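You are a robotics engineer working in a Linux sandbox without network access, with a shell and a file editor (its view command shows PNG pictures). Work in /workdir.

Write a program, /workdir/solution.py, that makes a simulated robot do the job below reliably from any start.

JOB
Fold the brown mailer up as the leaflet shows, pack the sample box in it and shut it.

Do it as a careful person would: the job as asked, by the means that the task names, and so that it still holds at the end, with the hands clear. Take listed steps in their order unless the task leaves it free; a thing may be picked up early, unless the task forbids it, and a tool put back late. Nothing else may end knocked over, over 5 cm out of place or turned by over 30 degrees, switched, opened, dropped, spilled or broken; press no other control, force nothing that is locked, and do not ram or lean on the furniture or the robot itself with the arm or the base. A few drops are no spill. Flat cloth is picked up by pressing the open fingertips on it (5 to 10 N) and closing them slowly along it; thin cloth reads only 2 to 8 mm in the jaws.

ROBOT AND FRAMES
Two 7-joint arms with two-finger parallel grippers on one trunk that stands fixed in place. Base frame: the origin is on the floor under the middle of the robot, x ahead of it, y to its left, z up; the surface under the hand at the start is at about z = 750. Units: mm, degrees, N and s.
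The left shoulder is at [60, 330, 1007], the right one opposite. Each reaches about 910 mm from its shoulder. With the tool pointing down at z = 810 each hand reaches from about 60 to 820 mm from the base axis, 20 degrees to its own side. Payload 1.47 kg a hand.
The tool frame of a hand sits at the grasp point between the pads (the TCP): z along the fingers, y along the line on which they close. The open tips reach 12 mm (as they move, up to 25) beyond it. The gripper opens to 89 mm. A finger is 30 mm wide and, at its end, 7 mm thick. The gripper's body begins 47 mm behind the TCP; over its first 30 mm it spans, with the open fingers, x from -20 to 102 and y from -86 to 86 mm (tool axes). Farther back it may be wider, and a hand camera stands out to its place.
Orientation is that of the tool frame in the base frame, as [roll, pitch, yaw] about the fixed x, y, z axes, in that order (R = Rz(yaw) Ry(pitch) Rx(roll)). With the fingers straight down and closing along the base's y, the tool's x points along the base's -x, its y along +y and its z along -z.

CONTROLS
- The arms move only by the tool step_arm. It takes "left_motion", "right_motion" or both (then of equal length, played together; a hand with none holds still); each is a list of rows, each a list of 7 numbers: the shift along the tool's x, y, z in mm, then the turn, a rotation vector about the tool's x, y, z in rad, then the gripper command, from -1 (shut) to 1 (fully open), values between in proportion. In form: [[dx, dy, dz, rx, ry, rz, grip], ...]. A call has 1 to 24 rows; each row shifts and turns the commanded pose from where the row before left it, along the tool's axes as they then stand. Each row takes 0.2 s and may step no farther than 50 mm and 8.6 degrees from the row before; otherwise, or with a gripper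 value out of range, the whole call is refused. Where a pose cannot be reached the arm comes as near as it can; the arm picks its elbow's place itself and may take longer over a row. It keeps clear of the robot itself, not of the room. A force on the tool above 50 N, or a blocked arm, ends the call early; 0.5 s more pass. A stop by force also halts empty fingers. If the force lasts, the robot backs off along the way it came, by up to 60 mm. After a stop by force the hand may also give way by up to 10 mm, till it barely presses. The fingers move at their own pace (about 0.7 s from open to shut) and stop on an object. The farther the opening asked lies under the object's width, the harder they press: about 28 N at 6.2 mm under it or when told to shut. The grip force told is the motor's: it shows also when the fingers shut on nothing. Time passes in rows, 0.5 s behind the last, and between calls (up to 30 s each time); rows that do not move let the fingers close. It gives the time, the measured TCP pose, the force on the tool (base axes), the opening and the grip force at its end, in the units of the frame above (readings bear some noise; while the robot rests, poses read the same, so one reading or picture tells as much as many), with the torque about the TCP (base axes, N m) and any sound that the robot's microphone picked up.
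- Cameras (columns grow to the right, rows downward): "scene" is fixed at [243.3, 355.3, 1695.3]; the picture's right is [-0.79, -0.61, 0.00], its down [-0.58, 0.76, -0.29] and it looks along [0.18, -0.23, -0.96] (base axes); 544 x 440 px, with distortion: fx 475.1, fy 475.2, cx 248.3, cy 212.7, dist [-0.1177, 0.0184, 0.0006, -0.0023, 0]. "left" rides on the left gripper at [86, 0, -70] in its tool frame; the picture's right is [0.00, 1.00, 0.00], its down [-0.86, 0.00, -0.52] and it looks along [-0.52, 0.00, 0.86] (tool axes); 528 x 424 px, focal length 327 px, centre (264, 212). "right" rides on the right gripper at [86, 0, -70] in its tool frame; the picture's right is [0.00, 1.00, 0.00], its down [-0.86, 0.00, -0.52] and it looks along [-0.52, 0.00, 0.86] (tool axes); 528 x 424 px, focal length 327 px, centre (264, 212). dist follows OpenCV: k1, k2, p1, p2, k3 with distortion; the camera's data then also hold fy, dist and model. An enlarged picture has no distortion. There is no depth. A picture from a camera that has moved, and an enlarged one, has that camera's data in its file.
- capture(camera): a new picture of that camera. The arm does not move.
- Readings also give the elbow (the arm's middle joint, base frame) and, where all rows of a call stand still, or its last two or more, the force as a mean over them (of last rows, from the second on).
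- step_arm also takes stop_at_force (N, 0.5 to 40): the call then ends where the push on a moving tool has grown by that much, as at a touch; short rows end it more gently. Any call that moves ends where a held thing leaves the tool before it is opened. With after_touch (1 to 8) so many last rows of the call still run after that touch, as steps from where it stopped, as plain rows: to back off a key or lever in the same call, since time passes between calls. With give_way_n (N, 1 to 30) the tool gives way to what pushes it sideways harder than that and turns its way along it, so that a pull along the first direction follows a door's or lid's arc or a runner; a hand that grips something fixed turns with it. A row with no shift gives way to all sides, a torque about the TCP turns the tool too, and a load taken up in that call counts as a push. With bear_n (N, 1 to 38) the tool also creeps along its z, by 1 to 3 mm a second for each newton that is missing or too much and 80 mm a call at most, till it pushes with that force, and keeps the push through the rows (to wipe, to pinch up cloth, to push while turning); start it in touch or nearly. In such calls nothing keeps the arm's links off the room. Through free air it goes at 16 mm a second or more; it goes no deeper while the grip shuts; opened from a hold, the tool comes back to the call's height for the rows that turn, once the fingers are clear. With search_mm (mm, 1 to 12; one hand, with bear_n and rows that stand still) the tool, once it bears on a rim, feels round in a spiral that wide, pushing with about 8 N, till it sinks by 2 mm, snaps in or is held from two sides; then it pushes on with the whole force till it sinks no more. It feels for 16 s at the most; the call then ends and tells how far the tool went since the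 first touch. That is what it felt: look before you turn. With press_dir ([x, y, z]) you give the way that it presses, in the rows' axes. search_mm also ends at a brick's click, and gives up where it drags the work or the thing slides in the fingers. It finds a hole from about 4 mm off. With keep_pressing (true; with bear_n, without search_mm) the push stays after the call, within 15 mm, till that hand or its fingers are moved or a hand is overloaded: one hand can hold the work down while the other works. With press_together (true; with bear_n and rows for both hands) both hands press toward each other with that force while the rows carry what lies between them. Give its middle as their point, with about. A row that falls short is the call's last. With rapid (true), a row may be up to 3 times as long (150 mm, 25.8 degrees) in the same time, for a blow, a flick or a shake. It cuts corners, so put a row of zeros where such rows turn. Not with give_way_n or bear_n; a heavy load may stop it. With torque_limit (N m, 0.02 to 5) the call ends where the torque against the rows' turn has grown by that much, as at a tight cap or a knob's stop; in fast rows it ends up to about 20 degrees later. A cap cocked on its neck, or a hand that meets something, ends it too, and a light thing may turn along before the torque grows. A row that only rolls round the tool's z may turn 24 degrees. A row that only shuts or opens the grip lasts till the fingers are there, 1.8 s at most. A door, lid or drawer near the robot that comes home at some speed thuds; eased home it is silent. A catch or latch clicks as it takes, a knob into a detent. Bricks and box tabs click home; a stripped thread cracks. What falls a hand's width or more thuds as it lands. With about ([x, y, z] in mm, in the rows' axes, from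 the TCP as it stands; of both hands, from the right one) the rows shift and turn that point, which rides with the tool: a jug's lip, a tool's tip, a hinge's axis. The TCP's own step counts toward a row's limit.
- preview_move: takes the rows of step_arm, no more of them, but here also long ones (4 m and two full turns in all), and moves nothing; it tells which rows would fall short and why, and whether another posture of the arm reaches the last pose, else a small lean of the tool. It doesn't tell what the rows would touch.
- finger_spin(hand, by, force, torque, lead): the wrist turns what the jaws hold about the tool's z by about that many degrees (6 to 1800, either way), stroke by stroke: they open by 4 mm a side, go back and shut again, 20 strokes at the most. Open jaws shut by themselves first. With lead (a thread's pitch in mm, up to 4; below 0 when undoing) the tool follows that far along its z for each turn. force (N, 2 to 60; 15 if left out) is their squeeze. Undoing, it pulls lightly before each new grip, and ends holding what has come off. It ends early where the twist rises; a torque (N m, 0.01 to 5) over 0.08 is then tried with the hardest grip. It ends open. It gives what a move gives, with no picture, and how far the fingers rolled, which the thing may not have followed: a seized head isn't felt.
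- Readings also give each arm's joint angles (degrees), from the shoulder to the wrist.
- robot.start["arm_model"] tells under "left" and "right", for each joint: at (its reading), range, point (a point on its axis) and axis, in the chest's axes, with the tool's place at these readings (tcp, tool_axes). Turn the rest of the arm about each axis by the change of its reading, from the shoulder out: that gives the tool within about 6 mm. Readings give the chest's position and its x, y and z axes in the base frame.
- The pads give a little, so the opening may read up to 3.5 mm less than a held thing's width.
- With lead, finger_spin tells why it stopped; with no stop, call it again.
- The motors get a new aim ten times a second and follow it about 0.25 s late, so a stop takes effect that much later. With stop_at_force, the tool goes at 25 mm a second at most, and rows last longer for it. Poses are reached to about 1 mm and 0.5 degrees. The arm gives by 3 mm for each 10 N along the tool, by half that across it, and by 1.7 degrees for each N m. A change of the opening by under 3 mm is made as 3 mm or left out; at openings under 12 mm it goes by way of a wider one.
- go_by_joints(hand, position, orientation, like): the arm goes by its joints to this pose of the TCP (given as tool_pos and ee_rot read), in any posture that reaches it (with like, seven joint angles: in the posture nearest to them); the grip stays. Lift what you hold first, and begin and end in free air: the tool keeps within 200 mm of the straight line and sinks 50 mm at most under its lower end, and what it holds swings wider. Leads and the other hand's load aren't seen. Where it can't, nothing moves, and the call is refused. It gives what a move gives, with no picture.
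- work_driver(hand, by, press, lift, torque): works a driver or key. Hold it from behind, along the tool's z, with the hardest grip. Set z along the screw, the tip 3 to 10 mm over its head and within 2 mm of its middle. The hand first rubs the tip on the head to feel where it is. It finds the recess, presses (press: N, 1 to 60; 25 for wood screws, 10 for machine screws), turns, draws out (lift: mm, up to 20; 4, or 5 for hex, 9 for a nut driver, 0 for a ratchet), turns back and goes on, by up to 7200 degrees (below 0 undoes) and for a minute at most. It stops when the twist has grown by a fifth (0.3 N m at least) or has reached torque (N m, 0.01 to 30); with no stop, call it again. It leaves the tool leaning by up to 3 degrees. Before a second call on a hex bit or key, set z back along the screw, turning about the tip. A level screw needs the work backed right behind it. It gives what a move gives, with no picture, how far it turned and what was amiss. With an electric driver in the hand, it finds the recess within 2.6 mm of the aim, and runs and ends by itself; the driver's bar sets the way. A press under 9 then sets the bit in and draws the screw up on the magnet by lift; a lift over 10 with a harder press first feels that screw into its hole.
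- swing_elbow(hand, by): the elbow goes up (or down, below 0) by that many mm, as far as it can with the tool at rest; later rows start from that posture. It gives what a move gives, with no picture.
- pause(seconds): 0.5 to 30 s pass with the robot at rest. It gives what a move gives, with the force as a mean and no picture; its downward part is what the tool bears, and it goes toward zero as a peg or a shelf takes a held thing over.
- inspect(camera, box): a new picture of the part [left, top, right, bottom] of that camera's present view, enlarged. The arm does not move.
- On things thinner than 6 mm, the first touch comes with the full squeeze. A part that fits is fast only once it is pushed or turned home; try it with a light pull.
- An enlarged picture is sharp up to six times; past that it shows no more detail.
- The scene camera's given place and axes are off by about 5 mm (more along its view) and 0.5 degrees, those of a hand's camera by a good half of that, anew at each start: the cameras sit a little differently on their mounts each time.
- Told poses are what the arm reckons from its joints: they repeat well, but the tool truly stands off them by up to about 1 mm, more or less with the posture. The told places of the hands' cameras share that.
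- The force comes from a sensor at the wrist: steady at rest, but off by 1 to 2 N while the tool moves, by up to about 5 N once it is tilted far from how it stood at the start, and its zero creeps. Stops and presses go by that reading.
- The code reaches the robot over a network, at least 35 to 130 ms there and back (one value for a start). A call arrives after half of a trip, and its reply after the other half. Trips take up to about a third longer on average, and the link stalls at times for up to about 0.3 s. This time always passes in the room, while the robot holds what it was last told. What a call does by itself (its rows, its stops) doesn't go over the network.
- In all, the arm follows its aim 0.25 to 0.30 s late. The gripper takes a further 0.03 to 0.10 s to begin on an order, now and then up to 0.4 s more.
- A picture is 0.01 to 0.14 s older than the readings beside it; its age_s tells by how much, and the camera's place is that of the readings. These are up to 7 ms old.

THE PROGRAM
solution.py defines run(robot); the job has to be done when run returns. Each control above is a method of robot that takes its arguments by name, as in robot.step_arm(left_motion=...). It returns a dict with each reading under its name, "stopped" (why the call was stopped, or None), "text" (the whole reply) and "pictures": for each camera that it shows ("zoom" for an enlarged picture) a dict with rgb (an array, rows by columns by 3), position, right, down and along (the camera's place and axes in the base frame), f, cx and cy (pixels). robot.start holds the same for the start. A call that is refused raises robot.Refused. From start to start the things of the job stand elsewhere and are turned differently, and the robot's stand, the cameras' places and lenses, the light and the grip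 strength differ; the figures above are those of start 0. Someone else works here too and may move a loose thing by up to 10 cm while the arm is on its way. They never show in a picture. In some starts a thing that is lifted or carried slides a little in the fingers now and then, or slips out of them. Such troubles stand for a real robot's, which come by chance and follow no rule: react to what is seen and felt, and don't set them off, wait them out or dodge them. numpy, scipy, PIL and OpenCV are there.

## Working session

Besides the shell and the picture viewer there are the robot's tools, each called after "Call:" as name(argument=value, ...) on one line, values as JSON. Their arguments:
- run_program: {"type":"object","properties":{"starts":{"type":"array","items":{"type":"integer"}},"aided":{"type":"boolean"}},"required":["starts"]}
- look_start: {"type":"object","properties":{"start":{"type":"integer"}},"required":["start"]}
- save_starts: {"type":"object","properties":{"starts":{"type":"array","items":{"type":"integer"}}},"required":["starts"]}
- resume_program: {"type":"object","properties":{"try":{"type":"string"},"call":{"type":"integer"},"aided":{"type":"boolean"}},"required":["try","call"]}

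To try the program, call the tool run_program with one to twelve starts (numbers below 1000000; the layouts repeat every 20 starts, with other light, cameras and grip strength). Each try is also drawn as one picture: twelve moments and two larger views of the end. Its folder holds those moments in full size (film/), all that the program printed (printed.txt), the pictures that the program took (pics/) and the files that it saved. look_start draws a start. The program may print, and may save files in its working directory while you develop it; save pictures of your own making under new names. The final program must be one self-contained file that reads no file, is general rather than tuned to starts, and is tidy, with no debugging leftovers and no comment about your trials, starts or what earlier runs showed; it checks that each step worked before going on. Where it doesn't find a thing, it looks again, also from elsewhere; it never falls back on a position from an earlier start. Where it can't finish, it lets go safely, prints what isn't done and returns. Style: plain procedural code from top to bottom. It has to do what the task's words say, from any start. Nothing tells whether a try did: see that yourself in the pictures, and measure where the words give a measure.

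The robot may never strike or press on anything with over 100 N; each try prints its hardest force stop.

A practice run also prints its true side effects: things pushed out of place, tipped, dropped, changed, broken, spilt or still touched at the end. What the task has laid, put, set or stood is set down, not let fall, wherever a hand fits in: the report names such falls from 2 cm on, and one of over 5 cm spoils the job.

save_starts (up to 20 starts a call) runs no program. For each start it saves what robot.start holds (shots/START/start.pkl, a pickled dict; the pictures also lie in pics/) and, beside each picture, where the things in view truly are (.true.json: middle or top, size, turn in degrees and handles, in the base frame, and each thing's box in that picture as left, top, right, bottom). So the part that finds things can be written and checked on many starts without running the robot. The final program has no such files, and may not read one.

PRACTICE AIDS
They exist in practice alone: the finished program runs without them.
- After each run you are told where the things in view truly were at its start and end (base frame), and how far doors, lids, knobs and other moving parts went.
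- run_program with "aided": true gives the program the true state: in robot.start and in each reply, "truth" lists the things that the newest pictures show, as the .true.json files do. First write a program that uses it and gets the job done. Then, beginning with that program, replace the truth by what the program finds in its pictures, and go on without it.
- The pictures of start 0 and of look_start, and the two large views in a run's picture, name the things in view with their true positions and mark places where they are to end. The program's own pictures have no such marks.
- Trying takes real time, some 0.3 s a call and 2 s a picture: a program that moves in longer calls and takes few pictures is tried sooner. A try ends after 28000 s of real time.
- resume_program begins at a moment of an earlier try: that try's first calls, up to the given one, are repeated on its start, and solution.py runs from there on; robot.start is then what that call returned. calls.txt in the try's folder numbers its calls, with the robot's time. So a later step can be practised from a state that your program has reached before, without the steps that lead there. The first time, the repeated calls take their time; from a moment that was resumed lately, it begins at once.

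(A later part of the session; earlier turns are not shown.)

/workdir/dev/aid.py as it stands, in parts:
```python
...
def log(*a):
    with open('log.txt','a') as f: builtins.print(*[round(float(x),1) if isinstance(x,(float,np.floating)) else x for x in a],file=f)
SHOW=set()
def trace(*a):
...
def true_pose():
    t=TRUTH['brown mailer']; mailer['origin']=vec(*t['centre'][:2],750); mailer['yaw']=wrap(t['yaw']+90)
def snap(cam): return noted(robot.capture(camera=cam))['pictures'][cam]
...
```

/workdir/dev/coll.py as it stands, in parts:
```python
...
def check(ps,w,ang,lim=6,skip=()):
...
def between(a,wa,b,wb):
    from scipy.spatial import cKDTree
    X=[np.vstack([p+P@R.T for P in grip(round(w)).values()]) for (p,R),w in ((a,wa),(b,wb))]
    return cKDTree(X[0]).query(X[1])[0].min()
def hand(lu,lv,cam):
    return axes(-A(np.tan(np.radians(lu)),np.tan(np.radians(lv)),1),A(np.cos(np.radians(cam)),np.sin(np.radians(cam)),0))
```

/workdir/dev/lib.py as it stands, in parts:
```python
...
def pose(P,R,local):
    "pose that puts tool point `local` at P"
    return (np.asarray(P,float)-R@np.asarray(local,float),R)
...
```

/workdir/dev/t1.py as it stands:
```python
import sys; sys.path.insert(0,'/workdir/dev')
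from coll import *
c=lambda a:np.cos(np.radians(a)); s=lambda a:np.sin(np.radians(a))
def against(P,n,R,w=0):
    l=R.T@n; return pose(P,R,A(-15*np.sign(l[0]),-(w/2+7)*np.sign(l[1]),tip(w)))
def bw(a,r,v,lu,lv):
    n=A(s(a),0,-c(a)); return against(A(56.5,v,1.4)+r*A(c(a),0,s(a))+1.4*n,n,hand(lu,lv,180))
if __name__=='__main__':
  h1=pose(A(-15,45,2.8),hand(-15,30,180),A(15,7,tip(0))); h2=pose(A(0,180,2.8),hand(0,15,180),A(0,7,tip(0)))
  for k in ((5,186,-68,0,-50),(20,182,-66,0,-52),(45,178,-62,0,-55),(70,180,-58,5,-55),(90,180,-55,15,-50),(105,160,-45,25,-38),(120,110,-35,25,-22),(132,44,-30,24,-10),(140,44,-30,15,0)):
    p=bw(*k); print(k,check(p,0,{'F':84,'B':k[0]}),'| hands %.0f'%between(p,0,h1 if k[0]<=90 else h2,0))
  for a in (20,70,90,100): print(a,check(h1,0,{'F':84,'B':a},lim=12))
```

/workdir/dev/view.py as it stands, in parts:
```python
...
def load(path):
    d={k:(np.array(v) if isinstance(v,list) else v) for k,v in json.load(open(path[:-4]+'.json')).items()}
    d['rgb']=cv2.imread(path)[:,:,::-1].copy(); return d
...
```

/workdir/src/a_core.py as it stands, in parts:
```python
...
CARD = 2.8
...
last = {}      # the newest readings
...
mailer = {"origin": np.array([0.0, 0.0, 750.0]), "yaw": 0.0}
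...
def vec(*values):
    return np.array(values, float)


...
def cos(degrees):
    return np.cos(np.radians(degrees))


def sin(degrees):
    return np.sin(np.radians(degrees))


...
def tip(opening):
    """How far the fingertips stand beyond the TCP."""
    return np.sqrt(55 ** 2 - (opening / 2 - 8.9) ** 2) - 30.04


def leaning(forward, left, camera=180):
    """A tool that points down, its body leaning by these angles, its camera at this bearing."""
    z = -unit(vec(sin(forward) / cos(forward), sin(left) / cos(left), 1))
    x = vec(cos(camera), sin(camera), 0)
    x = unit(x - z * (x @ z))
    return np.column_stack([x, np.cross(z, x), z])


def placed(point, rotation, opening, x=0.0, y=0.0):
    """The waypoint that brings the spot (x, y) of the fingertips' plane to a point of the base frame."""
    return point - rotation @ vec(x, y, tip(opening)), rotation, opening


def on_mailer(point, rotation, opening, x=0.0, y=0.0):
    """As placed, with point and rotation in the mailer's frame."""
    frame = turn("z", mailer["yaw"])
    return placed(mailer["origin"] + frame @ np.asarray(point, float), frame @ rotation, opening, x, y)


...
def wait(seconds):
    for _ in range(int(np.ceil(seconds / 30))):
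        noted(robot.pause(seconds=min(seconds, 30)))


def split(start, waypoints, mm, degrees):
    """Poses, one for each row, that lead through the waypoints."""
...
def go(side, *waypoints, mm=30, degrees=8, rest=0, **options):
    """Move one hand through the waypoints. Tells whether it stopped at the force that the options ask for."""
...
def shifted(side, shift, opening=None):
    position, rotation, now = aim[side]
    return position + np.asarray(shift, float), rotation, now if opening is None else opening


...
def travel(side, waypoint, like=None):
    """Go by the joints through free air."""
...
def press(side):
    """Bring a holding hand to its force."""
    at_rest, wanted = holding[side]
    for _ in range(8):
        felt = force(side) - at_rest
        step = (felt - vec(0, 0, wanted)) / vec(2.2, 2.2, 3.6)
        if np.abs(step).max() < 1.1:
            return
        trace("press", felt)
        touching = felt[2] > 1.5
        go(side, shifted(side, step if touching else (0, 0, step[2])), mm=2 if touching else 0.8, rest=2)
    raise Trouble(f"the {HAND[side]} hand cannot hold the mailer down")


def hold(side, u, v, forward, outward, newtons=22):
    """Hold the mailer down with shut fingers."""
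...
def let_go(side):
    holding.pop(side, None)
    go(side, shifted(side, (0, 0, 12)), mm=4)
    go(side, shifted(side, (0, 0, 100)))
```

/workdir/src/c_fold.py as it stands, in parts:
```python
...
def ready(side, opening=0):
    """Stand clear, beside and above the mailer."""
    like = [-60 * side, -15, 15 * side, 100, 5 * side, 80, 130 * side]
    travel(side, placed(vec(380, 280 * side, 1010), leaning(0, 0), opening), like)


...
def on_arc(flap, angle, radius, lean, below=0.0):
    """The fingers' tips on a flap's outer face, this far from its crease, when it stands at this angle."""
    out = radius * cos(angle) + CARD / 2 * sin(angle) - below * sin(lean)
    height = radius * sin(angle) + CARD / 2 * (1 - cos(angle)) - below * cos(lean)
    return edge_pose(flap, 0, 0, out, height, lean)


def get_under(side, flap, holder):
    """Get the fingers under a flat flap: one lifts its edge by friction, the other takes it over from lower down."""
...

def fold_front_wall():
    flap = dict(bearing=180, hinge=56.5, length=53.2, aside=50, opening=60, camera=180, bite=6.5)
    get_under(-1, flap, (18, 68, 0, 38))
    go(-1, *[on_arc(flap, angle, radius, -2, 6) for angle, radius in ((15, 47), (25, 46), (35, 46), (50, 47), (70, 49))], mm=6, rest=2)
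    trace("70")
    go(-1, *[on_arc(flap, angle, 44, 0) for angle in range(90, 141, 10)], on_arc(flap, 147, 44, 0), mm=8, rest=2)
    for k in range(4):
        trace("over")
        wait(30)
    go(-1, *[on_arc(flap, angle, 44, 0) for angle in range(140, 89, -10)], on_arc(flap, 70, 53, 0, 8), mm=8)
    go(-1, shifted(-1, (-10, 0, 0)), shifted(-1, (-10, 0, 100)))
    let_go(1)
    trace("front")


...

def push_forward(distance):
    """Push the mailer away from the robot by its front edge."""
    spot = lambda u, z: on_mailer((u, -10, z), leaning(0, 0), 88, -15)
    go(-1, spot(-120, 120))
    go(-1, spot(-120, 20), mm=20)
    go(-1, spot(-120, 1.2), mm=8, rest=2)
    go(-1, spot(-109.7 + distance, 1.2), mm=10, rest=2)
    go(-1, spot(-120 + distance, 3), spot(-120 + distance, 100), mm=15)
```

```bash
cd /workdir; cat > /tmp/t.py <<'E'
import sys; sys.path.insert(0,'/workdir/dev')
from t1 import *
# base raised by a about the back hinge == in the mailer(base) frame the back wall is up by a; transform the hand
for lu,lv in ((0,25),(10,25),(15,20),(20,20)):
  h=pose(A(88,45,2.8),hand(lu,lv,180),A(15*np.sign(-lu),7,tip(0)))
  out=[]
  for a in (0,30,45,55):
    r=Ry(-a); cc=A(56.5,0,1.4); p=(cc+r@(h[0]-cc),r@h[1])
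    b=pose(A(56.5-160*c(a),-50,160*s(a)-6),hand(2,0,180),A(-15,0,tip(60)))
    out.append(f"{a}: "+check(p,0,{'B':a},lim=15,skip=('B',))+' hands %.0f'%between(h,0,b,60))
  print(lu,lv,out)
E
python /tmp/t.py
```

```text
0 25 ['0: pad+/Lid:7 pad-/Lid:8 hands 102', '30: pad+/Lid:7 pad-/Lid:8 hands 90', '45: pad+/Lid:7 pad-/Lid:8 cam/base:8 cam/F:10 cam/lFE:11 cam/table:11 cam/lO:12 hands 90', '55: cam/table:-7 cam/F:-1 cam/base:-1 cam/lFE:-0 cam/lO:3 pad+/Lid:7 pad-/Lid:8 hands 86']
10 25 ['0: pad+/base:5 pad-/base:7 back+/base:14 hands 109', '30: pad+/base:4 pad-/base:7 back+/base:13 hands 92', '45: pad+/base:4 pad-/base:6 back+/base:13 hands 90', '55: cam/lFE:0 cam/F:0 cam/table:2 cam/lO:3 cam/base:3 pad+/base:3 pad-/base:5 back+/base:13 hands 89']
15 20 ['0: pad+/base:7 pad-/base:10 hands 109', '30: pad+/base:7 pad-/base:9 hands 95', '45: pad+/base:6 pad-/base:8 hands 86', '55: pad+/base:5 pad-/base:7 cam/F:14 cam/lFE:15 hands 83']
20 20 ['0: pad+/base:10 pad-/base:12 hands 116', '30: pad+/base:9 pad-/base:11 hands 106', '45: pad+/base:8 pad-/base:10 hands 92', '55: pad+/base:7 pad-/base:9 hands 87']
```

```bash
cd /workdir; python - <<'E'
import re
s=open('src/c_fold.py').read()
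a=s.index('def fold_front_wall'); b=s.index('def push_forward')
s=s[:a]+'''def crease_back_wall():
    """Break the back wall's crease by raising the base, so that the lid afterwards stands off the table."""
    flap = dict(bearing=180, hinge=-56.5, length=166.2, aside=50, opening=60, camera=180, bite=6.0)
    get_under(-1, flap, (98, 45, 15, 20))
    for angle, radius in ((4, 161), (8, 162), (15, 163), (25, 165), (35, 166), (45, 166)):
        go(-1, on_arc(flap, angle, radius, -2, min(angle, 10)), mm=8, rest=2)
        trace(angle)
    for angle in (35, 25, 15):
        go(-1, on_arc(flap, angle, 166, -2, 12), mm=8, rest=2)
        trace(angle)
    go(-1, shifted(-1, (-15, 0, 0)), shifted(-1, (-15, 0, 100)))
    let_go(1)
    trace("creased")


def fold_front_wall():
    flap = dict(bearing=180, hinge=56.5, length=53.2, aside=50, opening=60, camera=180, bite=6.5)
    get_under(-1, flap, (22, 45, 0, 30))
    go(-1, *[on_arc(flap, angle, radius, -2, 6) for angle, radius in ((15, 47), (25, 46), (35, 46), (50, 47), (70, 49))], mm=6, rest=2)
    trace("70")
    go(-1, *[on_arc(flap, angle, 44, 0) for angle in range(90, 141, 10)], on_arc(flap, 147, 44, 0), mm=8, rest=2)
    for k in range(4):
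        trace("over")
        wait(30)
    go(-1, *[on_arc(flap, angle, 44, 0) for angle in range(140, 89, -10)], on_arc(flap, 70, 53, 0, 8), mm=8)
    go(-1, shifted(-1, (-10, 0, 0)), shifted(-1, (-10, 0, 100)))
    trace("front")


'''+s[b:]
open('src/c_fold.py','w').write(s)
E
dev/mk <<'E'
true_pose()
ready(1); ready(-1); snap('scene')
push_forward(50); ready(-1); snap('scene'); trace('pushed'); true_pose(); log(mailer)
crease_back_wall()
ready(1); ready(-1); snap('scene'); trace('end')
E
```

```text
(no output)
```

Call:
run_program(starts=[10], aided=true)

```text
start 10: the program ran to its end; ended at 80 s after 42 calls; force stops 0; side effects: none; picture: runs/028_start10/film.png
truly, at the start (base frame, mm): brown mailer middle [356.0, 41.0, 751.0], turned -87.0 degrees; sample box middle [395.0, -272.0, 763.0], turned -69.0 degrees; brown mailer inside top [360.0, 41.0, 753.0], turned -87.0 degrees; brown mailer left back ear middle [431.0, 165.0, 751.0], turned to 0.0 degrees (shut 90.0, open 0.0); brown mailer left lid wing middle [515.0, 156.0, 751.0], turned to 0.0 degrees (shut 90.0, open 0.0); brown mailer left outer wall middle [349.0, 166.0, 751.0], turned to -0.0 degrees (shut 90.0, open 0.0); brown mailer left wall top middle [347.0, 196.0, 751.0], turned to 0.0 degrees (shut 90.0, open 0.0); brown mailer left inner wall middle [346.0, 225.0, 751.0], turned to 0.0 degrees (shut 90.0, open 0.0); brown mailer back wall middle [439.0, 45.0, 751.0], turned to -0.0 degrees (shut 90.0, open 0.0); brown mailer lid middle [520.0, 50.0, 751.0], turned to -0.0 degrees (shut 90.0, open 0.0); brown mailer left front ear middle [267.0, 156.0, 751.0], turned to -0.0 degrees (shut 90.0, open 0.0); brown mailer tuck flap middle [597.0, 54.0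, 751.0], turned to -0.0 degrees (shut 90.0, open 0.0); brown mailer front wall middle [273.0, 36.0, 751.0], turned to 0.0 degrees (shut 90.0, open 0.0); brown mailer right inner wall middle [366.0, -143.0, 751.0], turned to 0.0 degrees (shut 90.0, open 0.0); brown mailer right wall top middle [364.0, -114.0, 751.0], turned to 0.0 degrees (shut 90.0, open 0.0); brown mailer right back ear middle [444.0, -74.0, 751.0], turned to 0.0 degrees (shut 90.0, open 0.0)
truly, at the end (base frame, mm): brown mailer middle [408.0, 43.0, 751.0], turned -86.0 degrees; sample box middle [395.0, -272.0, 763.0], turned -69.0 degrees; brown mailer inside top [412.0, 43.0, 753.0], turned -86.0 degrees; brown mailer left inner wall middle [396.0, 227.0, 752.0], turned to -0.0 degrees (shut 90.0, open 0.0); brown mailer left wall top middle [398.0, 197.0, 752.0], turned to -0.0 degrees (shut 90.0, open 0.0); brown mailer left outer wall middle [400.0, 168.0, 752.0], turned to 0.3 degrees (shut 90.0, open 0.0); brown mailer left front ear middle [319.0, 157.0, 752.0], turned to 0.1 degrees (shut 90.0, open 0.0); brown mailer left back ear middle [481.0, 167.0, 757.0], turned to 0.2 degrees (shut 90.0, open 0.0); brown mailer right inner wall middle [420.0, -141.0, 752.0], turned to 0.0 degrees (shut 90.0, open 0.0); brown mailer right wall top middle [418.0, -112.0, 752.0], turned to 0.0 degrees (shut 90.0, open 0.0); brown mailer left lid wing middle [564.0, 159.0, 778.0], turned to 0.6 degrees (shut 90.0, open 0.0); brown mailer right outer wall middle [416.0, -82.0, 752.0], turned to 0.0 degrees (shut 90.0, open 0.0); brown mailer right front ear middle [334.0, -82.0, 752.0], turned to 0.0 degrees (shut 90.0, open 0.0); brown mailer right back ear middle [496.0, -71.0, 757.0], turned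 to 0.1 degrees (shut 90.0, open 0.0); brown mailer front wall middle [325.0, 38.0, 752.0], turned to 1.0 degrees (shut 90.0, open 0.0); brown mailer back wall middle [490.0, 48.0, 758.0], turned to 13.4 degrees (shut 90.0, open 0.0)
truly, parts that move: brown mailer left back ear turns from 90 (shut) to 0 (open) degrees: 0 at the start, 0 to 0.2 on the way, 0.2 at the end; brown mailer left lid wing turns from 90 (shut) to 0 (open) degrees: 0 at the start, 0 to 0.6 on the way, 0.6 at the end; brown mailer left outer wall turns from 90 (shut) to 0 (open) degrees: -0 at the start, -0 to 0.4 on the way, 0.3 at the end; brown mailer left wall top turns from 90 (shut) to 0 (open) degrees: 0 at the start, 0 to 0 on the way, -0 at the end; brown mailer left inner wall turns from 90 (shut) to 0 (open) degrees: 0 at the start, 0 to 0 on the way, -0 at the end; brown mailer back wall turns from 90 (shut) to 0 (open) degrees: -0 at the start, -0 to 41.2 on the way, 13.4 at the end; brown mailer lid turns from 90 (shut) to 0 (open) degrees: -0 at the start, -0 to 4 on the way, 0.7 at the end; brown mailer left front ear turns from 90 (shut) to 0 (open) degrees: -0 at the start, -0 to 0.1 on the way, 0.1 at the end
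```

```bash
cd /workdir; dev/l
```

```text
runs/028_start10
pushed d51,0,1,0||
{'origin': array([407.,  44., 750.]), 'yaw': 3.0}
press [0. 0. 0.] d0,0,1,0||L0.5,-0.5,0.5
press [-1.7  0.2  3.7] d0,0,1,0||L-1.2,-0.3,4.1
press [-4.9  0.5 13.1] d0,0,1,0||L-4.5,0.0,13.6
press [-4.4  0.9 16.8] d0,0,1,0||L-4.0,0.4,17.3
press [-0.5 -0.3 16.9] d0,0,1,0||L-0.0,-0.8,17.4
push 0.5 0.5 [-13.4  -2.    5.2] d0,0,1,0||L0.3,0.2,20.6 R-13.1,-1.9,5.4
under [-8.8 -1.7  1.3] d1,-1,3,1 tilt2|B=2|L1.4,0.1,20.1 R-8.5,-1.6,1.4
4 d2,-1,5,1 tilt4|B=4|L1.4,0.1,20.2 R-6.4,-1.2,0.1
8 d2,-1,7,1 tilt6|F=1 B=6|L1.3,0.1,20.3 R-4.3,-1.7,-0.1
15 d3,-1,13,1 tilt12|F=3 B=11|L1.2,-0.4,20.4 R-3.9,-1.8,-0.2
25 d5,-1,24,1 tilt21|F=5 B=17 Lid=4|L0.9,-0.6,21.4 R-4.3,-1.7,0.2
35 d10,-2,32,1 tilt31|F=5 B=28 Lid=3|L1.2,-0.7,20.9 R-4.8,-1.6,1.2
45 d16,-1,39,1 tilt42|F=5 B=41 Lid=2|L1.3,-0.7,20.3 R-3.5,-1.9,1.2
35 d10,-2,31,1 tilt32|F=4 B=31 Lid=1|L1.4,-0.8,20.3 R-3.0,-1.3,1.0
25 d6,-1,23,1 tilt23|F=2 B=22 Lid=1|L1.4,-0.8,20.3 R-2.1,-0.7,0.8
15 d3,-1,14,1 tilt14|F=1 B=13 Lid=1|L1.2,-0.8,20.4
creased d1,-1,1,1|F=1 B=13|
end d1,-1,-0,1|F=1 B=13|
```

```bash
cd /workdir
python - <<'E'
s=open('src/c_fold.py').read()
b=s.index('def push_forward')
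s=s[:b]+'''def against(point, normal, rotation, opening=0):
    """The fingertips' foremost corner on a face of the mailer, given by a point and its outward normal."""
    local = rotation.T @ normal
    return on_mailer(point, rotation, opening, -15 * np.sign(local[0]), -(opening / 2 + 7) * np.sign(local[1]))


def behind_lid(angle, radius, v, forward, left):
    normal = vec(sin(angle), 0, -cos(angle))
    point = vec(56.5, v, CARD / 2) + radius * vec(cos(angle), 0, sin(angle)) + CARD / 2 * normal
    return against(point, normal, leaning(forward, left))


def fold_back_wall():
    hold(1, -15, 45, -15, 30, 12)
    outside = behind_lid(4, 186, -125, 0, -50)
    go(-1, (outside[0] + vec(0, 0, 120), outside[1], 0))
    go(-1, outside, mm=20)
    for key in ((4, 186, -68, 0, -50), (20, 182, -66, 0, -52), (45, 178, -62, 0, -55), (70, 180, -58, 5, -55), (90, 180, -55, 15, -50), (70, 180, -58, 5, -55), (55, 178, -60, 0, -55)):
        go(-1, behind_lid(*key), mm=15, rest=2)
        trace(key)
    let_go(1)
    hold(1, 0, 180, 0, 15, 22)
    for key in ((70, 180, -58, 5, -55), (90, 180, -55, 15, -50), (105, 160, -45, 25, -38), (120, 110, -35, 25, -22), (132, 44, -30, 24, -10), (140, 44, -30, 15, 0), (147, 44, -30, 15, 0)):
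        go(-1, behind_lid(*key), mm=15, rest=2)
        trace(key)
    wait(60)
    trace("held")
    for key in ((132, 44, -30, 24, -10), (120, 110, -35, 25, -22), (105, 160, -45, 25, -38), (90, 180, -55, 15, -50), (70, 190, -58, 5, -55)):
        go(-1, behind_lid(*key), mm=15, rest=2)
        trace(key)
    go(-1, shifted(-1, (0, -60, 30)))
    trace("back")


'''+s[b:]
open('src/c_fold.py','w').write(s)
E
sed -i 's/        trace("press", felt)\n//' src/a_core.py; python - <<'E'
s=open('/workdir/src/a_core.py').read().replace('        trace("press", felt)\n','')
open('/workdir/src/a_core.py','w').write(s)
E
dev/mk <<'E'
snap('scene'); true_pose()
fold_front_wall()
let_go(1); ready(-1)
fold_back_wall()
let_go(1); ready(1); ready(-1); snap('scene'); trace('end')
E
```

```text
(no output)
```

Call:
resume_program(try="runs/028_start10", call=42, aided=true)

```text
start 10: the program ran to its end; ended at 379 s after 70 calls; force stops 0; side effects: none; picture: runs/029_start10/film.png
truly, at the start (base frame, mm): brown mailer middle [356.0, 41.0, 751.0], turned -87.0 degrees; sample box middle [395.0, -272.0, 763.0], turned -69.0 degrees; brown mailer inside top [360.0, 41.0, 753.0], turned -87.0 degrees; brown mailer left back ear middle [431.0, 165.0, 751.0], turned to 0.0 degrees (shut 90.0, open 0.0); brown mailer left lid wing middle [515.0, 156.0, 751.0], turned to 0.0 degrees (shut 90.0, open 0.0); brown mailer left outer wall middle [349.0, 166.0, 751.0], turned to -0.0 degrees (shut 90.0, open 0.0); brown mailer left wall top middle [347.0, 196.0, 751.0], turned to 0.0 degrees (shut 90.0, open 0.0); brown mailer left inner wall middle [346.0, 225.0, 751.0], turned to 0.0 degrees (shut 90.0, open 0.0); brown mailer back wall middle [439.0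, 45.0, 751.0], turned to -0.0 degrees (shut 90.0, open 0.0); brown mailer lid middle [520.0, 50.0, 751.0], turned to -0.0 degrees (shut 90.0, open 0.0); brown mailer left front ear middle [267.0, 156.0, 751.0], turned to -0.0 degrees (shut 90.0, open 0.0); brown mailer tuck flap middle [597.0, 54.0, 751.0], turned to -0.0 degrees (shut 90.0, open 0.0); brown mailer front wall middle [273.0, 36.0, 751.0], turned to 0.0 degrees (shut 90.0, open 0.0); brown mailer right inner wall middle [366.0, -143.0, 751.0], turned to 0.0 degrees (shut 90.0, open 0.0); brown mailer right wall top middle [364.0, -114.0, 751.0], turned to 0.0 degrees (shut 90.0, open 0.0); brown mailer right back ear middle [444.0, -74.0, 751.0], turned to 0.0 degrees (shut 90.0, open 0.0)
truly, at the end (base frame, mm): brown mailer middle [399.0, 44.0, 752.0], turned -86.0 degrees; sample box middle [395.0, -272.0, 763.0], turned -69.0 degrees; brown mailer inside top [403.0, 44.0, 753.0], turned -86.0 degrees; brown mailer left lid wing middle [469.0, 154.0, 859.0], turned to 0.5 degrees (shut 90.0, open 0.0); brown mailer tuck flap middle [488.0, 49.0, 934.0], turned to 1.0 degrees (shut 90.0, open 0.0); brown mailer left inner wall middle [387.0, 227.0, 751.0], turned to 0.6 degrees (shut 90.0, open 0.0); brown mailer left front ear middle [331.0, 159.0, 777.0], turned to -0.7 degrees (shut 90.0, open 0.0); brown mailer left back ear middle [453.0, 167.0, 776.0], turned to -1.4 degrees (shut 90.0, open 0.0); brown mailer left wall top middle [389.0, 198.0, 752.0], turned to -0.6 degrees (shut 90.0, open 0.0); brown mailer right lid wing middle [482.0, -58.0, 859.0], turned to 0.2 degrees (shut 90.0, open 0.0); brown mailer left outer wall middle [391.0, 168.0, 752.0], turned to -0.0 degrees (shut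 90.0, open 0.0); brown mailer lid middle [475.0, 48.0, 858.0], turned to 1.4 degrees (shut 90.0, open 0.0); brown mailer right inner wall middle [411.0, -140.0, 752.0], turned to -0.0 degrees (shut 90.0, open 0.0); brown mailer right front ear middle [347.0, -80.0, 776.0], turned to -0.7 degrees (shut 90.0, open 0.0); brown mailer right wall top middle [409.0, -111.0, 752.0], turned to -0.0 degrees (shut 90.0, open 0.0); brown mailer right back ear middle [469.0, -72.0, 776.0], turned to -1.4 degrees (shut 90.0, open 0.0)
truly, parts that move: brown mailer left back ear turns from 90 (shut) to 0 (open) degrees: 0 at the start, -1.4 to 0.2 on the way, -1.4 at the end; brown mailer left lid wing turns from 90 (shut) to 0 (open) degrees: 0 at the start, 0 to 0.6 on the way, 0.5 at the end; brown mailer left outer wall turns from 90 (shut) to 0 (open) degrees: -0 at the start, -0.2 to 2.4 on the way, -0 at the end; brown mailer left wall top turns from 90 (shut) to 0 (open) degrees: 0 at the start, -0.7 to 1.7 on the way, -0.6 at the end; brown mailer left inner wall turns from 90 (shut) to 0 (open) degrees: 0 at the start, 0 to 1.3 on the way, 0.6 at the end; brown mailer back wall turns from 90 (shut) to 0 (open) degrees: -0 at the start, -0 to 135.4 on the way, 78.7 at the end; brown mailer lid turns from 90 (shut) to 0 (open) degrees: -0 at the start, -0.2 to 9.6 on the way, 1.4 at the end; brown mailer left front ear turns from 90 (shut) to 0 (open) degrees: -0 at the start, -11 to 0.1 on the way, -0.7 at the end
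```

```bash
cd /workdir; dev/l
```

```text
runs/029_start10
push 0.4 -1.4 [-9.  -0.6  2.8] d1,-0,0,0|B=13|L-0.5,-0.0,20.6 R-9.0,-0.5,3.3
under [-7.5 -1.7  2.9] d2,-1,0,1|F=4 B=13|L0.2,-0.1,20.1 R-7.5,-1.5,3.3
70 d4,-1,0,2|F=62 B=14|L2.1,-0.8,19.1 R-7.7,-0.3,4.9
over d4,-1,0,2|F=139 B=14 lFE=-9 rFE=-9|L2.2,-0.7,19.2 R-4.8,-1.0,8.9
over d4,-1,0,2|F=140 B=14 lFE=-11 rFE=-11|L2.1,-0.8,19.2 R-3.4,-0.6,7.5
over d4,-1,0,2|F=140 B=14 lFE=-11 rFE=-11|L2.0,-0.6,19.1 R-3.1,-0.5,7.4
over d4,-1,0,2|F=140 B=14 lFE=-11 rFE=-11|L1.9,-0.6,19.1 R-2.9,-0.4,7.3
front d4,-1,0,2|F=83 B=14|L1.6,-0.4,19.1
(4, 186, -68, 0, -50) d4,-1,0,2|F=83 B=14|L-0.7,0.5,10.4 R0.9,0.4,-0.2
(20, 182, -66, 0, -52) d4,-1,0,2|F=83 B=22 Lid=3|L-0.7,0.6,10.4 R1.0,-0.7,-0.8
(45, 178, -62, 0, -55) d6,-0,0,3|F=83 B=42 Lid=10|L-0.0,1.0,10.9 R1.4,-0.0,-1.4
(70, 180, -58, 5, -55) d6,-0,0,3|F=83 B=66 Lid=10|L-0.0,1.0,10.8 R1.7,-0.1,-0.6
(90, 180, -55, 15, -50) d5,-0,0,3|F=83 B=86 Lid=8 T=1|L-0.1,0.9,10.9 R1.8,0.4,-1.0
(70, 180, -58, 5, -55) d5,-0,0,3|F=83 B=69 Lid=6 T=1|L-0.2,0.9,10.9 R1.5,0.4,-0.8
(55, 178, -60, 0, -55) d5,-0,0,3|F=83 B=56 Lid=4 T=1|L-0.3,0.8,10.9 R1.2,0.2,-0.5
(70, 180, -58, 5, -55) d-9,2,7,0 tilt3|F=83 B=64 Lid=4 T=1 lO=2|L-2.1,-1.2,21.3 R1.1,0.3,-0.7
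(90, 180, -55, 15, -50) d-9,2,12,0 tilt5|F=83 B=82 Lid=6 T=1 lO=2 lW=2 lI=1|L-2.0,-1.2,21.2 R1.8,0.3,-0.6
(105, 160, -45, 25, -38) d-9,1,1,0|F=83 B=97 Lid=7 T=1|L-1.9,-1.2,21.1 R2.2,0.5,-0.2
(120, 110, -35, 25, -22) d-9,1,0,0|F=83 B=112 Lid=6 T=1|L-1.7,-1.1,21.0 R1.9,0.7,0.3
(132, 44, -30, 24, -10) d-9,1,0,0|F=83 B=118 Lid=1 T=1|L-1.5,-1.2,20.9 R2.9,0.7,2.8
(140, 44, -30, 15, 0) d-9,1,0,0|F=83 B=127 Lid=1|L-1.6,-1.0,21.0 R3.4,0.1,2.2
(147, 44, -30, 15, 0) d-9,1,0,0|F=83 B=135 Lid=1|L-1.5,-1.0,20.8 R2.8,-0.3,4.3
held d-9,2,0,0|F=83 B=135 Lid=1 lBE=-1 rBE=-1|L-1.6,-0.9,20.7 R2.5,-0.1,4.0
(132, 44, -30, 24, -10) d-9,2,0,0|F=83 B=119 Lid=1 T=1 lBE=-1 rBE=-1|L-1.7,-0.8,20.9 R2.5,0.3,0.8
(120, 110, -35, 25, -22) d-9,2,1,0|F=83 B=114 Lid=2 T=1 lBE=-1 rBE=-1|L-1.4,-0.8,20.5 R1.5,0.9,-0.2
(105, 160, -45, 25, -38) d-9,2,1,0|F=83 B=100 Lid=2 T=1 lBE=-1 rBE=-1|L-1.3,-0.8,20.5 R1.4,0.8,-0.3
(90, 180, -55, 15, -50) d-9,2,1,0|F=83 B=86 Lid=2 T=1 lBE=-1 rBE=-1|L-1.3,-0.7,20.6 R1.2,0.5,-0.6
(70, 190, -58, 5, -55) d-9,2,1,0|F=83 B=79 Lid=1 T=1 lBE=-1 rBE=-1|L-1.2,-0.9,20.5 R0.9,0.1,-0.6
back d-9,2,1,0|F=83 B=79 Lid=1 T=1 lBE=-1 rBE=-1|L-1.3,-0.9,20.5 R0.9,0.3,-0.6
end d-9,2,1,0|Lid=1 T=1 lBE=-1 rBE=-1|
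```

```bash
cd /workdir
cat > /tmp/t.py <<'E'
import sys; sys.path.insert(0,'/workdir/dev')
from t1 import *
def ear(end,e,lu,lv,r=40):
    n=A(end*c(e),s(e),0); P=A(end*57.5,94.5,7+6*s(e))+r*A(-end*s(e),c(e),0)+1.4*n
    return against(P,n,hand(lu,lv,180))
for end,keys in ((-1,((-15,-5,10),(0,-5,10),(45,-5,10),(90,0,10),(125,3,5),(160,5,0))),(1,((-15,0,40),(0,0,40),(50,-5,35),(90,-22,15),(125,-22,8),(160,-22,0)))):
  for e,lu,lv in keys:
    print(end,e,[check(ear(end,e,lu,lv),0,{'F':83,'B':B,'lFE':max(e,0) if end<0 else 90,'lBE':max(e,0) if end>0 else 0},lim=6) for B in (78,88)])
E
python /tmp/t.py; tail -3 runs/029*/calls.txt
```

```text
-1 -15 ['', '']
-1 0 ['link-/lFE:-1 pad-/lFE:-1 pad+/lFE:-1 pad+/lO:4 pad-/lO:5 back-/lFE:6', 'link-/lFE:-1 pad-/lFE:-1 pad+/lFE:-1 pad+/lO:4 pad-/lO:5 back-/lFE:6']
-1 45 ['pad-/lFE:-0 back-/lFE:1 link-/lFE:3 pad+/lO:4 pad-/lO:5 pad+/lFE:5', 'pad-/lFE:-0 back-/lFE:1 link-/lFE:3 pad+/lO:4 pad-/lO:5 pad+/lFE:5']
-1 90 ['back-/lFE:-1 link-/lFE:-1 pad-/lFE:-0', 'back-/lFE:-1 link-/lFE:-1 pad-/lFE:-0']
-1 125 ['pad-/lFE:0 back-/lFE:1 pad+/lFE:6', 'pad-/lFE:0 back-/lFE:1 bbox/lG:4 bbox/Lid:4 pad+/lFE:6']
-1 160 ['pad-/lFE:-0 pad+/lFE:2 pad+/base:4 pad-/base:4', 'pad-/lFE:-0 pad+/lFE:2 pad+/base:4 pad-/base:4']
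1 -15 ['knuck-/lG:2 pad-/lBE:3 body/lG:4 pad+/lBE:4', '']
1 0 ['pad-/lBE:-1 pad+/lBE:-1 pad+/lO:1 pad-/lO:1 back-/lBE:2 pad+/lW:5', 'pad-/lBE:0 pad+/lBE:1 pad+/lO:1 pad-/lO:1 pad+/lW:5']
1 50 ['pad-/lBE:-0 pad+/lO:1 back-/lBE:3 pad-/lO:5 back+/lO:5 pad+/lBE:5', 'pad-/lBE:0 pad+/lO:1 back-/lBE:5 pad-/lO:5 back+/lO:5 pad+/lBE:5 body/lG:5']
1 90 ['back-/lBE:-1 pad-/lBE:0', 'back-/lBE:-1 pad-/lBE:-0']
1 125 ['pad+/base:-1 link+/lFE:-1 pad-/base:-1 back+/lFE:-1 pad-/lBE:0 back-/lBE:2 pad+/lFE:2 pad+/lBE:6', 'pad+/base:-1 link+/lFE:-1 pad-/base:-1 back+/lFE:-1 pad-/lBE:-0 back-/lBE:1 pad+/lFE:2 pad+/lBE:5']
1 160 ['pad+/base:-1 pad-/base:-1 pad-/lBE:0 pad+/lBE:3', 'pad+/base:-1 pad-/base:-1 pad-/lBE:-1 pad+/lBE:2']
110 377.2 s go_by_joints
111 379.0 s go_by_joints
112 379.0 s capture
```

```bash
cd /workdir; cat > /tmp/t.py <<'E'
import sys; sys.path.insert(0,'/workdir/dev')
from t1 import *
def ear(end,e,r,lu,lv):
    n=A(end*c(e),s(e),0); P=A(end*57.5,94.5,7)+r*A(-end*s(e),c(e),0)+1.4*n
    p,R=against(P,n,hand(lu,lv,180))
    low=min((p+R@A(x,y,tip(0)))[2] for x in(-15,15) for y in (-7,7))
    return p+A(0,0,6-low),R
for end,keys in ((1,((-20,40,0,40),(0,40,0,40),(50,40,-5,35),(90,40,-20,18),(125,40,-18,8),(160,42,-15,0))),(-1,((-20,40,-5,10),(0,40,-5,10),(45,40,-5,10),(90,33,0,10),(110,28,0,5),(125,33,0,0),(140,40,0,0),(160,42,2,0)))):
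  for e,r,lu,lv in keys:
    print(end,e,[check(ear(end,e,r,lu,lv),0,{'F':83,'B':B,'lFE':max(e,0) if end<0 else 0,'lBE':max(e,0) if end>0 else 92},lim=6,skip=('base','lO','lW')) for B in (78,85)])
E
python /tmp/t.py
```

```text
1 -20 ['body/lG:2 knuck-/lG:2', 'body/lG:5']
1 0 ['pad-/lBE:-1 pad+/lBE:-1 back-/lBE:1', 'pad-/lBE:-1 pad+/lBE:-1 back-/lBE:5']
1 50 ['pad-/lBE:-1 back-/lBE:2 pad+/lBE:4', 'pad-/lBE:0 back-/lBE:4 pad+/lBE:5']
1 90 ['back-/lBE:-1 pad-/lBE:1 link-/lBE:6', 'back-/lBE:-1 pad-/lBE:0']
1 125 ['pad-/lBE:1 back-/lBE:3', 'pad-/lBE:0 back-/lBE:2 pad+/lBE:6']
1 160 ['pad-/lBE:1 pad+/lBE:4', 'pad-/lBE:0 pad+/lBE:2']
-1 -20 ['', '']
-1 0 ['pad-/lFE:-1 pad+/lFE:-1 link-/lFE:1 back-/lFE:6', 'pad-/lFE:-1 pad+/lFE:-1 link-/lFE:1 back-/lFE:6']
-1 45 ['pad-/lFE:0 back-/lFE:1 link-/lFE:3 pad+/lFE:5', 'pad-/lFE:0 back-/lFE:1 link-/lFE:3 pad+/lFE:5']
-1 90 ['back-/lFE:-1 link-/lFE:-1 pad-/lFE:0 pad-/F:1', 'back-/lFE:-1 link-/lFE:-1 pad-/lFE:0 pad-/F:1']
-1 110 ['back-/lFE:-1 link-/lFE:-1 pad-/lFE:0', 'back-/lFE:-1 link-/lFE:-1 pad-/lFE:0 pad+/lBE:5 pad-/lBE:5']
-1 125 ['link-/lFE:-1 back-/lFE:-1 pad-/lFE:-0 pad+/lFE:5 pad+/lBE:6', 'link-/lFE:-1 back-/lFE:-1 pad-/lFE:-0 pad+/lBE:4 pad+/lFE:5']
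-1 140 ['pad-/lFE:-0 link-/lFE:2 back-/lFE:2 pad+/lFE:4', 'pad-/lFE:-0 link-/lFE:2 back-/lFE:2 pad+/lFE:4']
-1 160 ['pad-/lFE:-0 pad+/lFE:2 back-/lFE:6', 'pad-/lFE:-0 pad+/lFE:2 back-/lFE:6']
```

```bash
cd /workdir; python - <<'E'
s=open('src/c_fold.py').read()
b=s.index('def push_forward')
s=s[:b]+'''def behind_ear(side, end, angle, radius, forward, outward):
    """Shut fingers, low down, on the outer face of an ear (end: -1 front, 1 back) that is folded by this angle."""
    normal = vec(end * cos(angle), side * sin(angle), 0)
    point = vec(57.5 * end, 94.5 * side, 0) + radius * vec(-end * sin(angle), side * cos(angle), 0) + CARD / 2 * normal
    position, rotation, opening = against(point, normal, leaning(forward, side * outward))
    lowest = min((position + rotation @ vec(x, y, tip(0)))[2] for x in (-15, 15) for y in (-7, 7))
    return position + vec(0, 0, mailer["origin"][2] + 6 - lowest), rotation, opening


def fold_ear(side, end):
    if end > 0:
        keys = ((-22, 40, 0, 40), (0, 40, 0, 40), (50, 40, -5, 35), (75, 40, -15, 25), (90, 40, -20, 18), (125, 40, -18, 8), (162, 42, -15, 0))
    else:
        keys = ((-25, 40, -5, 10), (0, 40, -5, 10), (45, 42, -5, 10), (75, 48, 0, 10), (105, 28, 0, 5), (125, 33, 0, 0), (140, 40, 0, 0), (162, 42, 2, 0))
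    path = [behind_ear(side, end, *key) for key in keys]
    back_off = lambda pose: (pose[0] - pose[1][:, 2] * 110, pose[1], 0)
    go(side, back_off(path[0]))
    go(side, path[0], mm=20)
    for key, pose in zip(keys[1:], path[1:]):
        go(side, pose, mm=8, rest=2)
        trace(key[0])
    wait(10)
    go(side, *path[-2:2:-1], mm=8)
    go(side, back_off(path[3]), mm=20)
    trace("ear")


'''+s[b:]
s=s.replace('''    for k in range(4):
        trace("over")
        wait(30)
''','''    wait(25)
    trace("over")
''').replace("wait(60)","wait(25)").replace("(55, 178, -60, 0, -55)):","(40, 178, -62, 0, -55)):")
open('src/c_fold.py','w').write(s)
E
dev/mk <<'E'
snap('scene'); true_pose()
SHOW.update('F B lFE lBE rFE rBE'.split())
for side in (1,-1):
    hold(-side, 0, -180*side, 0, 15, 15)
    fold_ear(side,1); fold_ear(side,-1)
    let_go(-side); ready(1); ready(-1); snap('scene'); trace('end')
E
```

```text
(no output)
```

Call:
resume_program(try="runs/029_start10", call=112, aided=true)

```text
start 10: the program ran to its end; ended at 423 s after 20 calls; force stops 0; side effects: pk mailer right inner is still touched; picture: runs/030_start10/film.png
truly, at the start (base frame, mm): brown mailer middle [356.0, 41.0, 751.0], turned -87.0 degrees; sample box middle [395.0, -272.0, 763.0], turned -69.0 degrees; brown mailer inside top [360.0, 41.0, 753.0], turned -87.0 degrees; brown mailer left back ear middle [431.0, 165.0, 751.0], turned to 0.0 degrees (shut 90.0, open 0.0); brown mailer left lid wing middle [515.0, 156.0, 751.0], turned to 0.0 degrees (shut 90.0, open 0.0); brown mailer left outer wall middle [349.0, 166.0, 751.0], turned to -0.0 degrees (shut 90.0, open 0.0); brown mailer left wall top middle [347.0, 196.0, 751.0], turned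 to 0.0 degrees (shut 90.0, open 0.0); brown mailer left inner wall middle [346.0, 225.0, 751.0], turned to 0.0 degrees (shut 90.0, open 0.0); brown mailer back wall middle [439.0, 45.0, 751.0], turned to -0.0 degrees (shut 90.0, open 0.0); brown mailer lid middle [520.0, 50.0, 751.0], turned to -0.0 degrees (shut 90.0, open 0.0); brown mailer left front ear middle [267.0, 156.0, 751.0], turned to -0.0 degrees (shut 90.0, open 0.0); brown mailer tuck flap middle [597.0, 54.0, 751.0], turned to -0.0 degrees (shut 90.0, open 0.0); brown mailer front wall middle [273.0, 36.0, 751.0], turned to 0.0 degrees (shut 90.0, open 0.0); brown mailer right inner wall middle [366.0, -143.0, 751.0], turned to 0.0 degrees (shut 90.0, open 0.0); brown mailer right wall top middle [364.0, -114.0, 751.0], turned to 0.0 degrees (shut 90.0, open 0.0); brown mailer right back ear middle [444.0, -74.0, 751.0], turned to 0.0 degrees (shut 90.0, open 0.0)
truly, at the end (base frame, mm): brown mailer middle [399.0, 44.0, 752.0], turned -86.0 degrees; brown mailer inside top [403.0, 44.0, 753.0], turned -86.0 degrees; brown mailer right inner wall middle [411.0, -140.0, 751.0], turned to 0.4 degrees (shut 90.0, open 0.0); brown mailer right wall top middle [409.0, -111.0, 751.0], turned to -0.4 degrees (shut 90.0, open 0.0); brown mailer right outer wall middle [407.0, -81.0, 751.0], turned to -0.0 degrees (shut 90.0, open 0.0); brown mailer right front ear middle [347.0, -80.0, 776.0], turned to -0.7 degrees (shut 90.0, open 0.0); brown mailer right back ear middle [471.0, -72.0, 775.0], turned to -1.3 degrees (shut 90.0, open 0.0); brown mailer left lid wing middle [479.0, 155.0, 856.0], turned to 0.5 degrees (shut 90.0, open 0.0); brown mailer left front ear middle [332.0, 159.0, 776.0], turned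 to -0.7 degrees (shut 90.0, open 0.0); brown mailer left wall top middle [389.0, 198.0, 752.0], turned to -0.6 degrees (shut 90.0, open 0.0); brown mailer left inner wall middle [387.0, 227.0, 752.0], turned to 0.6 degrees (shut 90.0, open 0.0); brown mailer left back ear middle [433.0, 139.0, 783.0], turned to 94.3 degrees (shut 90.0, open 0.0); brown mailer left outer wall middle [391.0, 168.0, 752.0], turned to 0.1 degrees (shut 90.0, open 0.0); brown mailer right lid wing middle [493.0, -57.0, 856.0], turned to 0.2 degrees (shut 90.0, open 0.0); brown mailer front wall middle [339.0, 40.0, 778.0], turned to 82.7 degrees (shut 90.0, open 0.0); brown mailer back wall middle [463.0, 48.0, 777.0], turned to 72.9 degrees (shut 90.0, open 0.0)
truly, parts that move: brown mailer left back ear turns from 90 (shut) to 0 (open) degrees: 0 at the start, -1.4 to 158.1 on the way, 94.3 at the end; brown mailer left lid wing turns from 90 (shut) to 0 (open) degrees: 0 at the start, 0 to 0.6 on the way, 0.5 at the end; brown mailer left outer wall turns from 90 (shut) to 0 (open) degrees: -0 at the start, -0.2 to 2.4 on the way, 0.1 at the end; brown mailer left wall top turns from 90 (shut) to 0 (open) degrees: 0 at the start, -0.7 to 1.7 on the way, -0.6 at the end; brown mailer left inner wall turns from 90 (shut) to 0 (open) degrees: 0 at the start, 0 to 1.3 on the way, 0.6 at the end; brown mailer back wall turns from 90 (shut) to 0 (open) degrees: -0 at the start, -0 to 135.4 on the way, 72.9 at the end; brown mailer lid turns from 90 (shut) to 0 (open) degrees: -0 at the start, -0.2 to 9.6 on the way, 1.2 at the end; brown mailer left front ear turns from 90 (shut) to 0 (open) degrees: -0 at the start, -11 to 0.1 on the way, -0.7 at the end
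```

```bash
cd /workdir; dev/l
```

```text
runs/030_start10
0 d0,0,1,0|B=79 lBE=5 rBE=-1|L0.5,-1.1,0.2 R-1.0,-0.6,13.4
50 d0,0,1,0|B=79 lBE=50 rBE=-1|L0.7,-0.3,0.3 R-1.0,-0.4,13.4
75 d0,0,0,0|B=78 lBE=75 rBE=-1|R-0.9,-0.4,13.3
90 d0,0,0,0|B=78 lBE=94 rBE=-1|R-1.0,-0.5,13.5
125 d0,0,0,0|F=83 B=77 lBE=122 rBE=-1|L-1.0,0.6,-0.3 R-0.9,-0.4,13.3
162 d0,0,0,0|F=83 B=73 lBE=158 rBE=-1|L-1.1,0.4,-0.3 R-0.9,-0.3,13.4
ear d0,0,1,0|F=83 lBE=94 rBE=-1|L-0.1,-0.7,-0.4 R-0.7,-0.6,13.5
  ! ['left hand out of reach, approached as far as the arm can: row 1 (row 1: joint 3, 7 at its end (1 is at the shoulder); short by 10.0 mm and 2.0 degrees)']
TROUBLE the left hand cannot reach its pose
end d0,0,1,0|F=83 lBE=94 rBE=-1|R-0.5,-0.5,12.5
```

```bash
cd /workdir; python - <<'E'
import pickle
d=pickle.load(open('shots/10/start.pkl','rb'))
m=d['arm_model']
for h in ('left','right'):
    print(h)
    for k,v in m[h].items():
        if isinstance(v,list) and isinstance(v[0],dict):
            for j in v: print('  ',j)
        else: print('  ',k,v)
print([ (k,v) for k,v in d.items() if 'chest' in k])
E
```

```text
left
   at [39.14, -13.35, -13.93, 125.39, -3.48, 67.63, -153.1]
   range [[-175.0, 175.0], [-116.0, 118.0], [-175.0, 175.0], [-3.0, 181.0], [-175.0, 175.0], [-95.0, 178.0], [-175.0, 175.0]]
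   point [[60.0, 330.0, 0.0], [60.0, 330.0, 0.0], [7.5, 372.7, 285.1], [53.9, 351.2, 296.8], [364.8, 198.8, 238.0], [364.8, 198.8, 238.0], [432.6, 164.5, 141.0]]
   axis [[0.0, 0.0, -1.0], [0.6312, 0.7756, 0.0], [0.1791, -0.1458, -0.973], [0.431, 0.9006, -0.0556], [-0.8247, 0.4182, 0.3807], [0.4524, 0.8918, 0.0005], [-0.0001, -0.0005, 1.0]]
   slides [False, False, False, False, False, False, False]
   tcp [432.6, 164.6, -8.8]
   tool_axes [[-1.0, -0.0001, -0.0001], [-0.0001, 1.0, 0.0005], [0.0001, 0.0005, -1.0]]
right
   at [75.14, -40.4, -43.28, 125.76, -26.46, 86.44, -138.86]
   range [[-175.0, 175.0], [-116.0, 118.0], [-175.0, 175.0], [-3.0, 181.0], [-175.0, 175.0], [-95.0, 178.0], [-175.0, 175.0]]
   point [[60.0, -330.0, 0.0], [60.0, -330.0, 0.0], [11.3, -513.5, 223.1], [53.6, -494.6, 247.9], [336.5, -292.2, 295.9], [336.5, -292.2, 295.9], [393.6, -242.1, 198.9]]
   axis [[0.0, 0.0, 1.0], [-0.9666, 0.2564, 0.0], [-0.1662, -0.6264, 0.7616], [-0.5699, 0.6913, 0.4442], [0.7502, 0.6583, -0.0622], [-0.6596, 0.7516, -0.0005], [0.0003, -0.0004, -1.0]]
   slides [False, False, False, False, False, False, False]
   tcp [393.7, -242.2, 49.1]
   tool_axes [[-1.0, -0.0024, -0.0003], [-0.0024, 1.0, -0.0004], [0.0003, -0.0004, -1.0]]
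[('chest position', [-0.1, 0.1, 1007.0]), ('chest axes', [[1.0, 0.0004, 0.0], [-0.0004, 1.0, 0.0], [0.0, 0.0, 1.0]])]
```

```bash
cd /workdir
python - <<'E'
s=open('src/c_fold.py').read()
s=s.replace('''    like = [-60 * side, -15, 15 * side, 100, 5 * side, 80, 130 * side]
    travel(side, placed(vec(380, 280 * side, 1010), leaning(0, 0), opening), like)
''','''    travel(side, placed(vec(380, 380 * side, 980), leaning(0, 0, 180 + 40 * side), opening), [20, -25, -25, 115, -15, 80, -135])
''')
open('src/c_fold.py','w').write(s)
E
dev/mk <<'E'
ready(1); ready(-1); log(last['left_joint angles'],last['right_joint angles'])
snap('scene'); true_pose()
SHOW.update('F B lFE lBE rFE rBE'.split())
for side in (1,-1):
    hold(-side, 0, -180*side, 0, 15, 15)
    fold_ear(side,1); log(last['left_joint angles'],last['right_joint angles']); fold_ear(side,-1)
    log(last['left_joint angles'],last['right_joint angles'])
    let_go(-side); ready(1); ready(-1); snap('scene'); trace('end')
E
```

```text
(no output)
```

Call:
resume_program(try="runs/029_start10", call=112, aided=true)

```text
start 10: the program ran to its end; ended at 410 s after 16 calls; force stops 0; side effects: pk mailer right inner is still touched; pk mailer left back ear is still touched; picture: runs/031_start10/film.png
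truly, at the start (base frame, mm): brown mailer middle [356.0, 41.0, 751.0], turned -87.0 degrees; sample box middle [395.0, -272.0, 763.0], turned -69.0 degrees; brown mailer inside top [360.0, 41.0, 753.0], turned -87.0 degrees; brown mailer left back ear middle [431.0, 165.0, 751.0], turned to 0.0 degrees (shut 90.0, open 0.0); brown mailer left lid wing middle [515.0, 156.0, 751.0], turned to 0.0 degrees (shut 90.0, open 0.0); brown mailer left outer wall middle [349.0, 166.0, 751.0], turned to -0.0 degrees (shut 90.0, open 0.0); brown mailer left wall top middle [347.0, 196.0, 751.0], turned to 0.0 degrees (shut 90.0, open 0.0); brown mailer left inner wall middle [346.0, 225.0, 751.0], turned to 0.0 degrees (shut 90.0, open 0.0); brown mailer back wall middle [439.0, 45.0, 751.0], turned to -0.0 degrees (shut 90.0, open 0.0); brown mailer lid middle [520.0, 50.0, 751.0], turned to -0.0 degrees (shut 90.0, open 0.0); brown mailer left front ear middle [267.0, 156.0, 751.0], turned to -0.0 degrees (shut 90.0, open 0.0); brown mailer tuck flap middle [597.0, 54.0, 751.0], turned to -0.0 degrees (shut 90.0, open 0.0); brown mailer front wall middle [273.0, 36.0, 751.0], turned to 0.0 degrees (shut 90.0, open 0.0); brown mailer right inner wall middle [366.0, -143.0, 751.0], turned to 0.0 degrees (shut 90.0, open 0.0); brown mailer right wall top middle [364.0, -114.0, 751.0], turned to 0.0 degrees (shut 90.0, open 0.0); brown mailer right back ear middle [444.0, -74.0, 751.0], turned to 0.0 degrees (shut 90.0, open 0.0)
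truly, at the end (base frame, mm): brown mailer middle [399.0, 44.0, 751.0], turned -86.0 degrees; sample box middle [395.0, -272.0, 763.0], turned -69.0 degrees; brown mailer inside top [403.0, 44.0, 753.0], turned -86.0 degrees; brown mailer right inner wall middle [411.0, -140.0, 751.0], turned to 0.3 degrees (shut 90.0, open 0.0); brown mailer left back ear middle [433.0, 133.0, 782.0], turned to 108.4 degrees (shut 90.0, open 0.0); brown mailer right wall top middle [409.0, -111.0, 751.0], turned to -0.3 degrees (shut 90.0, open 0.0); brown mailer left outer wall middle [391.0, 168.0, 752.0], turned to 0.1 degrees (shut 90.0, open 0.0); brown mailer right outer wall middle [407.0, -81.0, 751.0], turned to -0.0 degrees (shut 90.0, open 0.0); brown mailer left wall top middle [389.0, 198.0, 752.0], turned to -0.6 degrees (shut 90.0, open 0.0); brown mailer left front ear middle [331.0, 159.0, 776.0], turned to -0.7 degrees (shut 90.0, open 0.0); brown mailer right front ear middle [347.0, -80.0, 776.0], turned to -0.7 degrees (shut 90.0, open 0.0); brown mailer right back ear middle [470.0, -72.0, 776.0], turned to -1.4 degrees (shut 90.0, open 0.0); brown mailer left inner wall middle [387.0, 227.0, 752.0], turned to 0.6 degrees (shut 90.0, open 0.0); brown mailer left lid wing middle [474.0, 155.0, 858.0], turned to 0.5 degrees (shut 90.0, open 0.0); brown mailer back wall middle [462.0, 48.0, 777.0], turned to 75.9 degrees (shut 90.0, open 0.0); brown mailer front wall middle [339.0, 40.0, 778.0], turned to 82.7 degrees (shut 90.0, open 0.0)
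truly, parts that move: brown mailer left back ear turns from 90 (shut) to 0 (open) degrees: 0 at the start, -1.4 to 108.4 on the way, 108.4 at the end; brown mailer left lid wing turns from 90 (shut) to 0 (open) degrees: 0 at the start, 0 to 0.5 on the way, 0.5 at the end; brown mailer left outer wall turns from 90 (shut) to 0 (open) degrees: -0 at the start, -0 to 0.1 on the way, 0.1 at the end; brown mailer left wall top turns from 90 (shut) to 0 (open) degrees: 0 at the start, -0.6 to 0 on the way, -0.6 at the end; brown mailer left inner wall turns from 90 (shut) to 0 (open) degrees: 0 at the start, 0 to 0.6 on the way, 0.6 at the end; brown mailer back wall turns from 90 (shut) to 0 (open) degrees: -0 at the start, -0 to 78.7 on the way, 75.9 at the end; brown mailer lid turns from 90 (shut) to 0 (open) degrees: -0 at the start, -0 to 1.4 on the way, 1.3 at the end; brown mailer left front ear turns from 90 (shut) to 0 (open) degrees: -0 at the start, -0.7 to -0 on the way, -0.7 at the end
```

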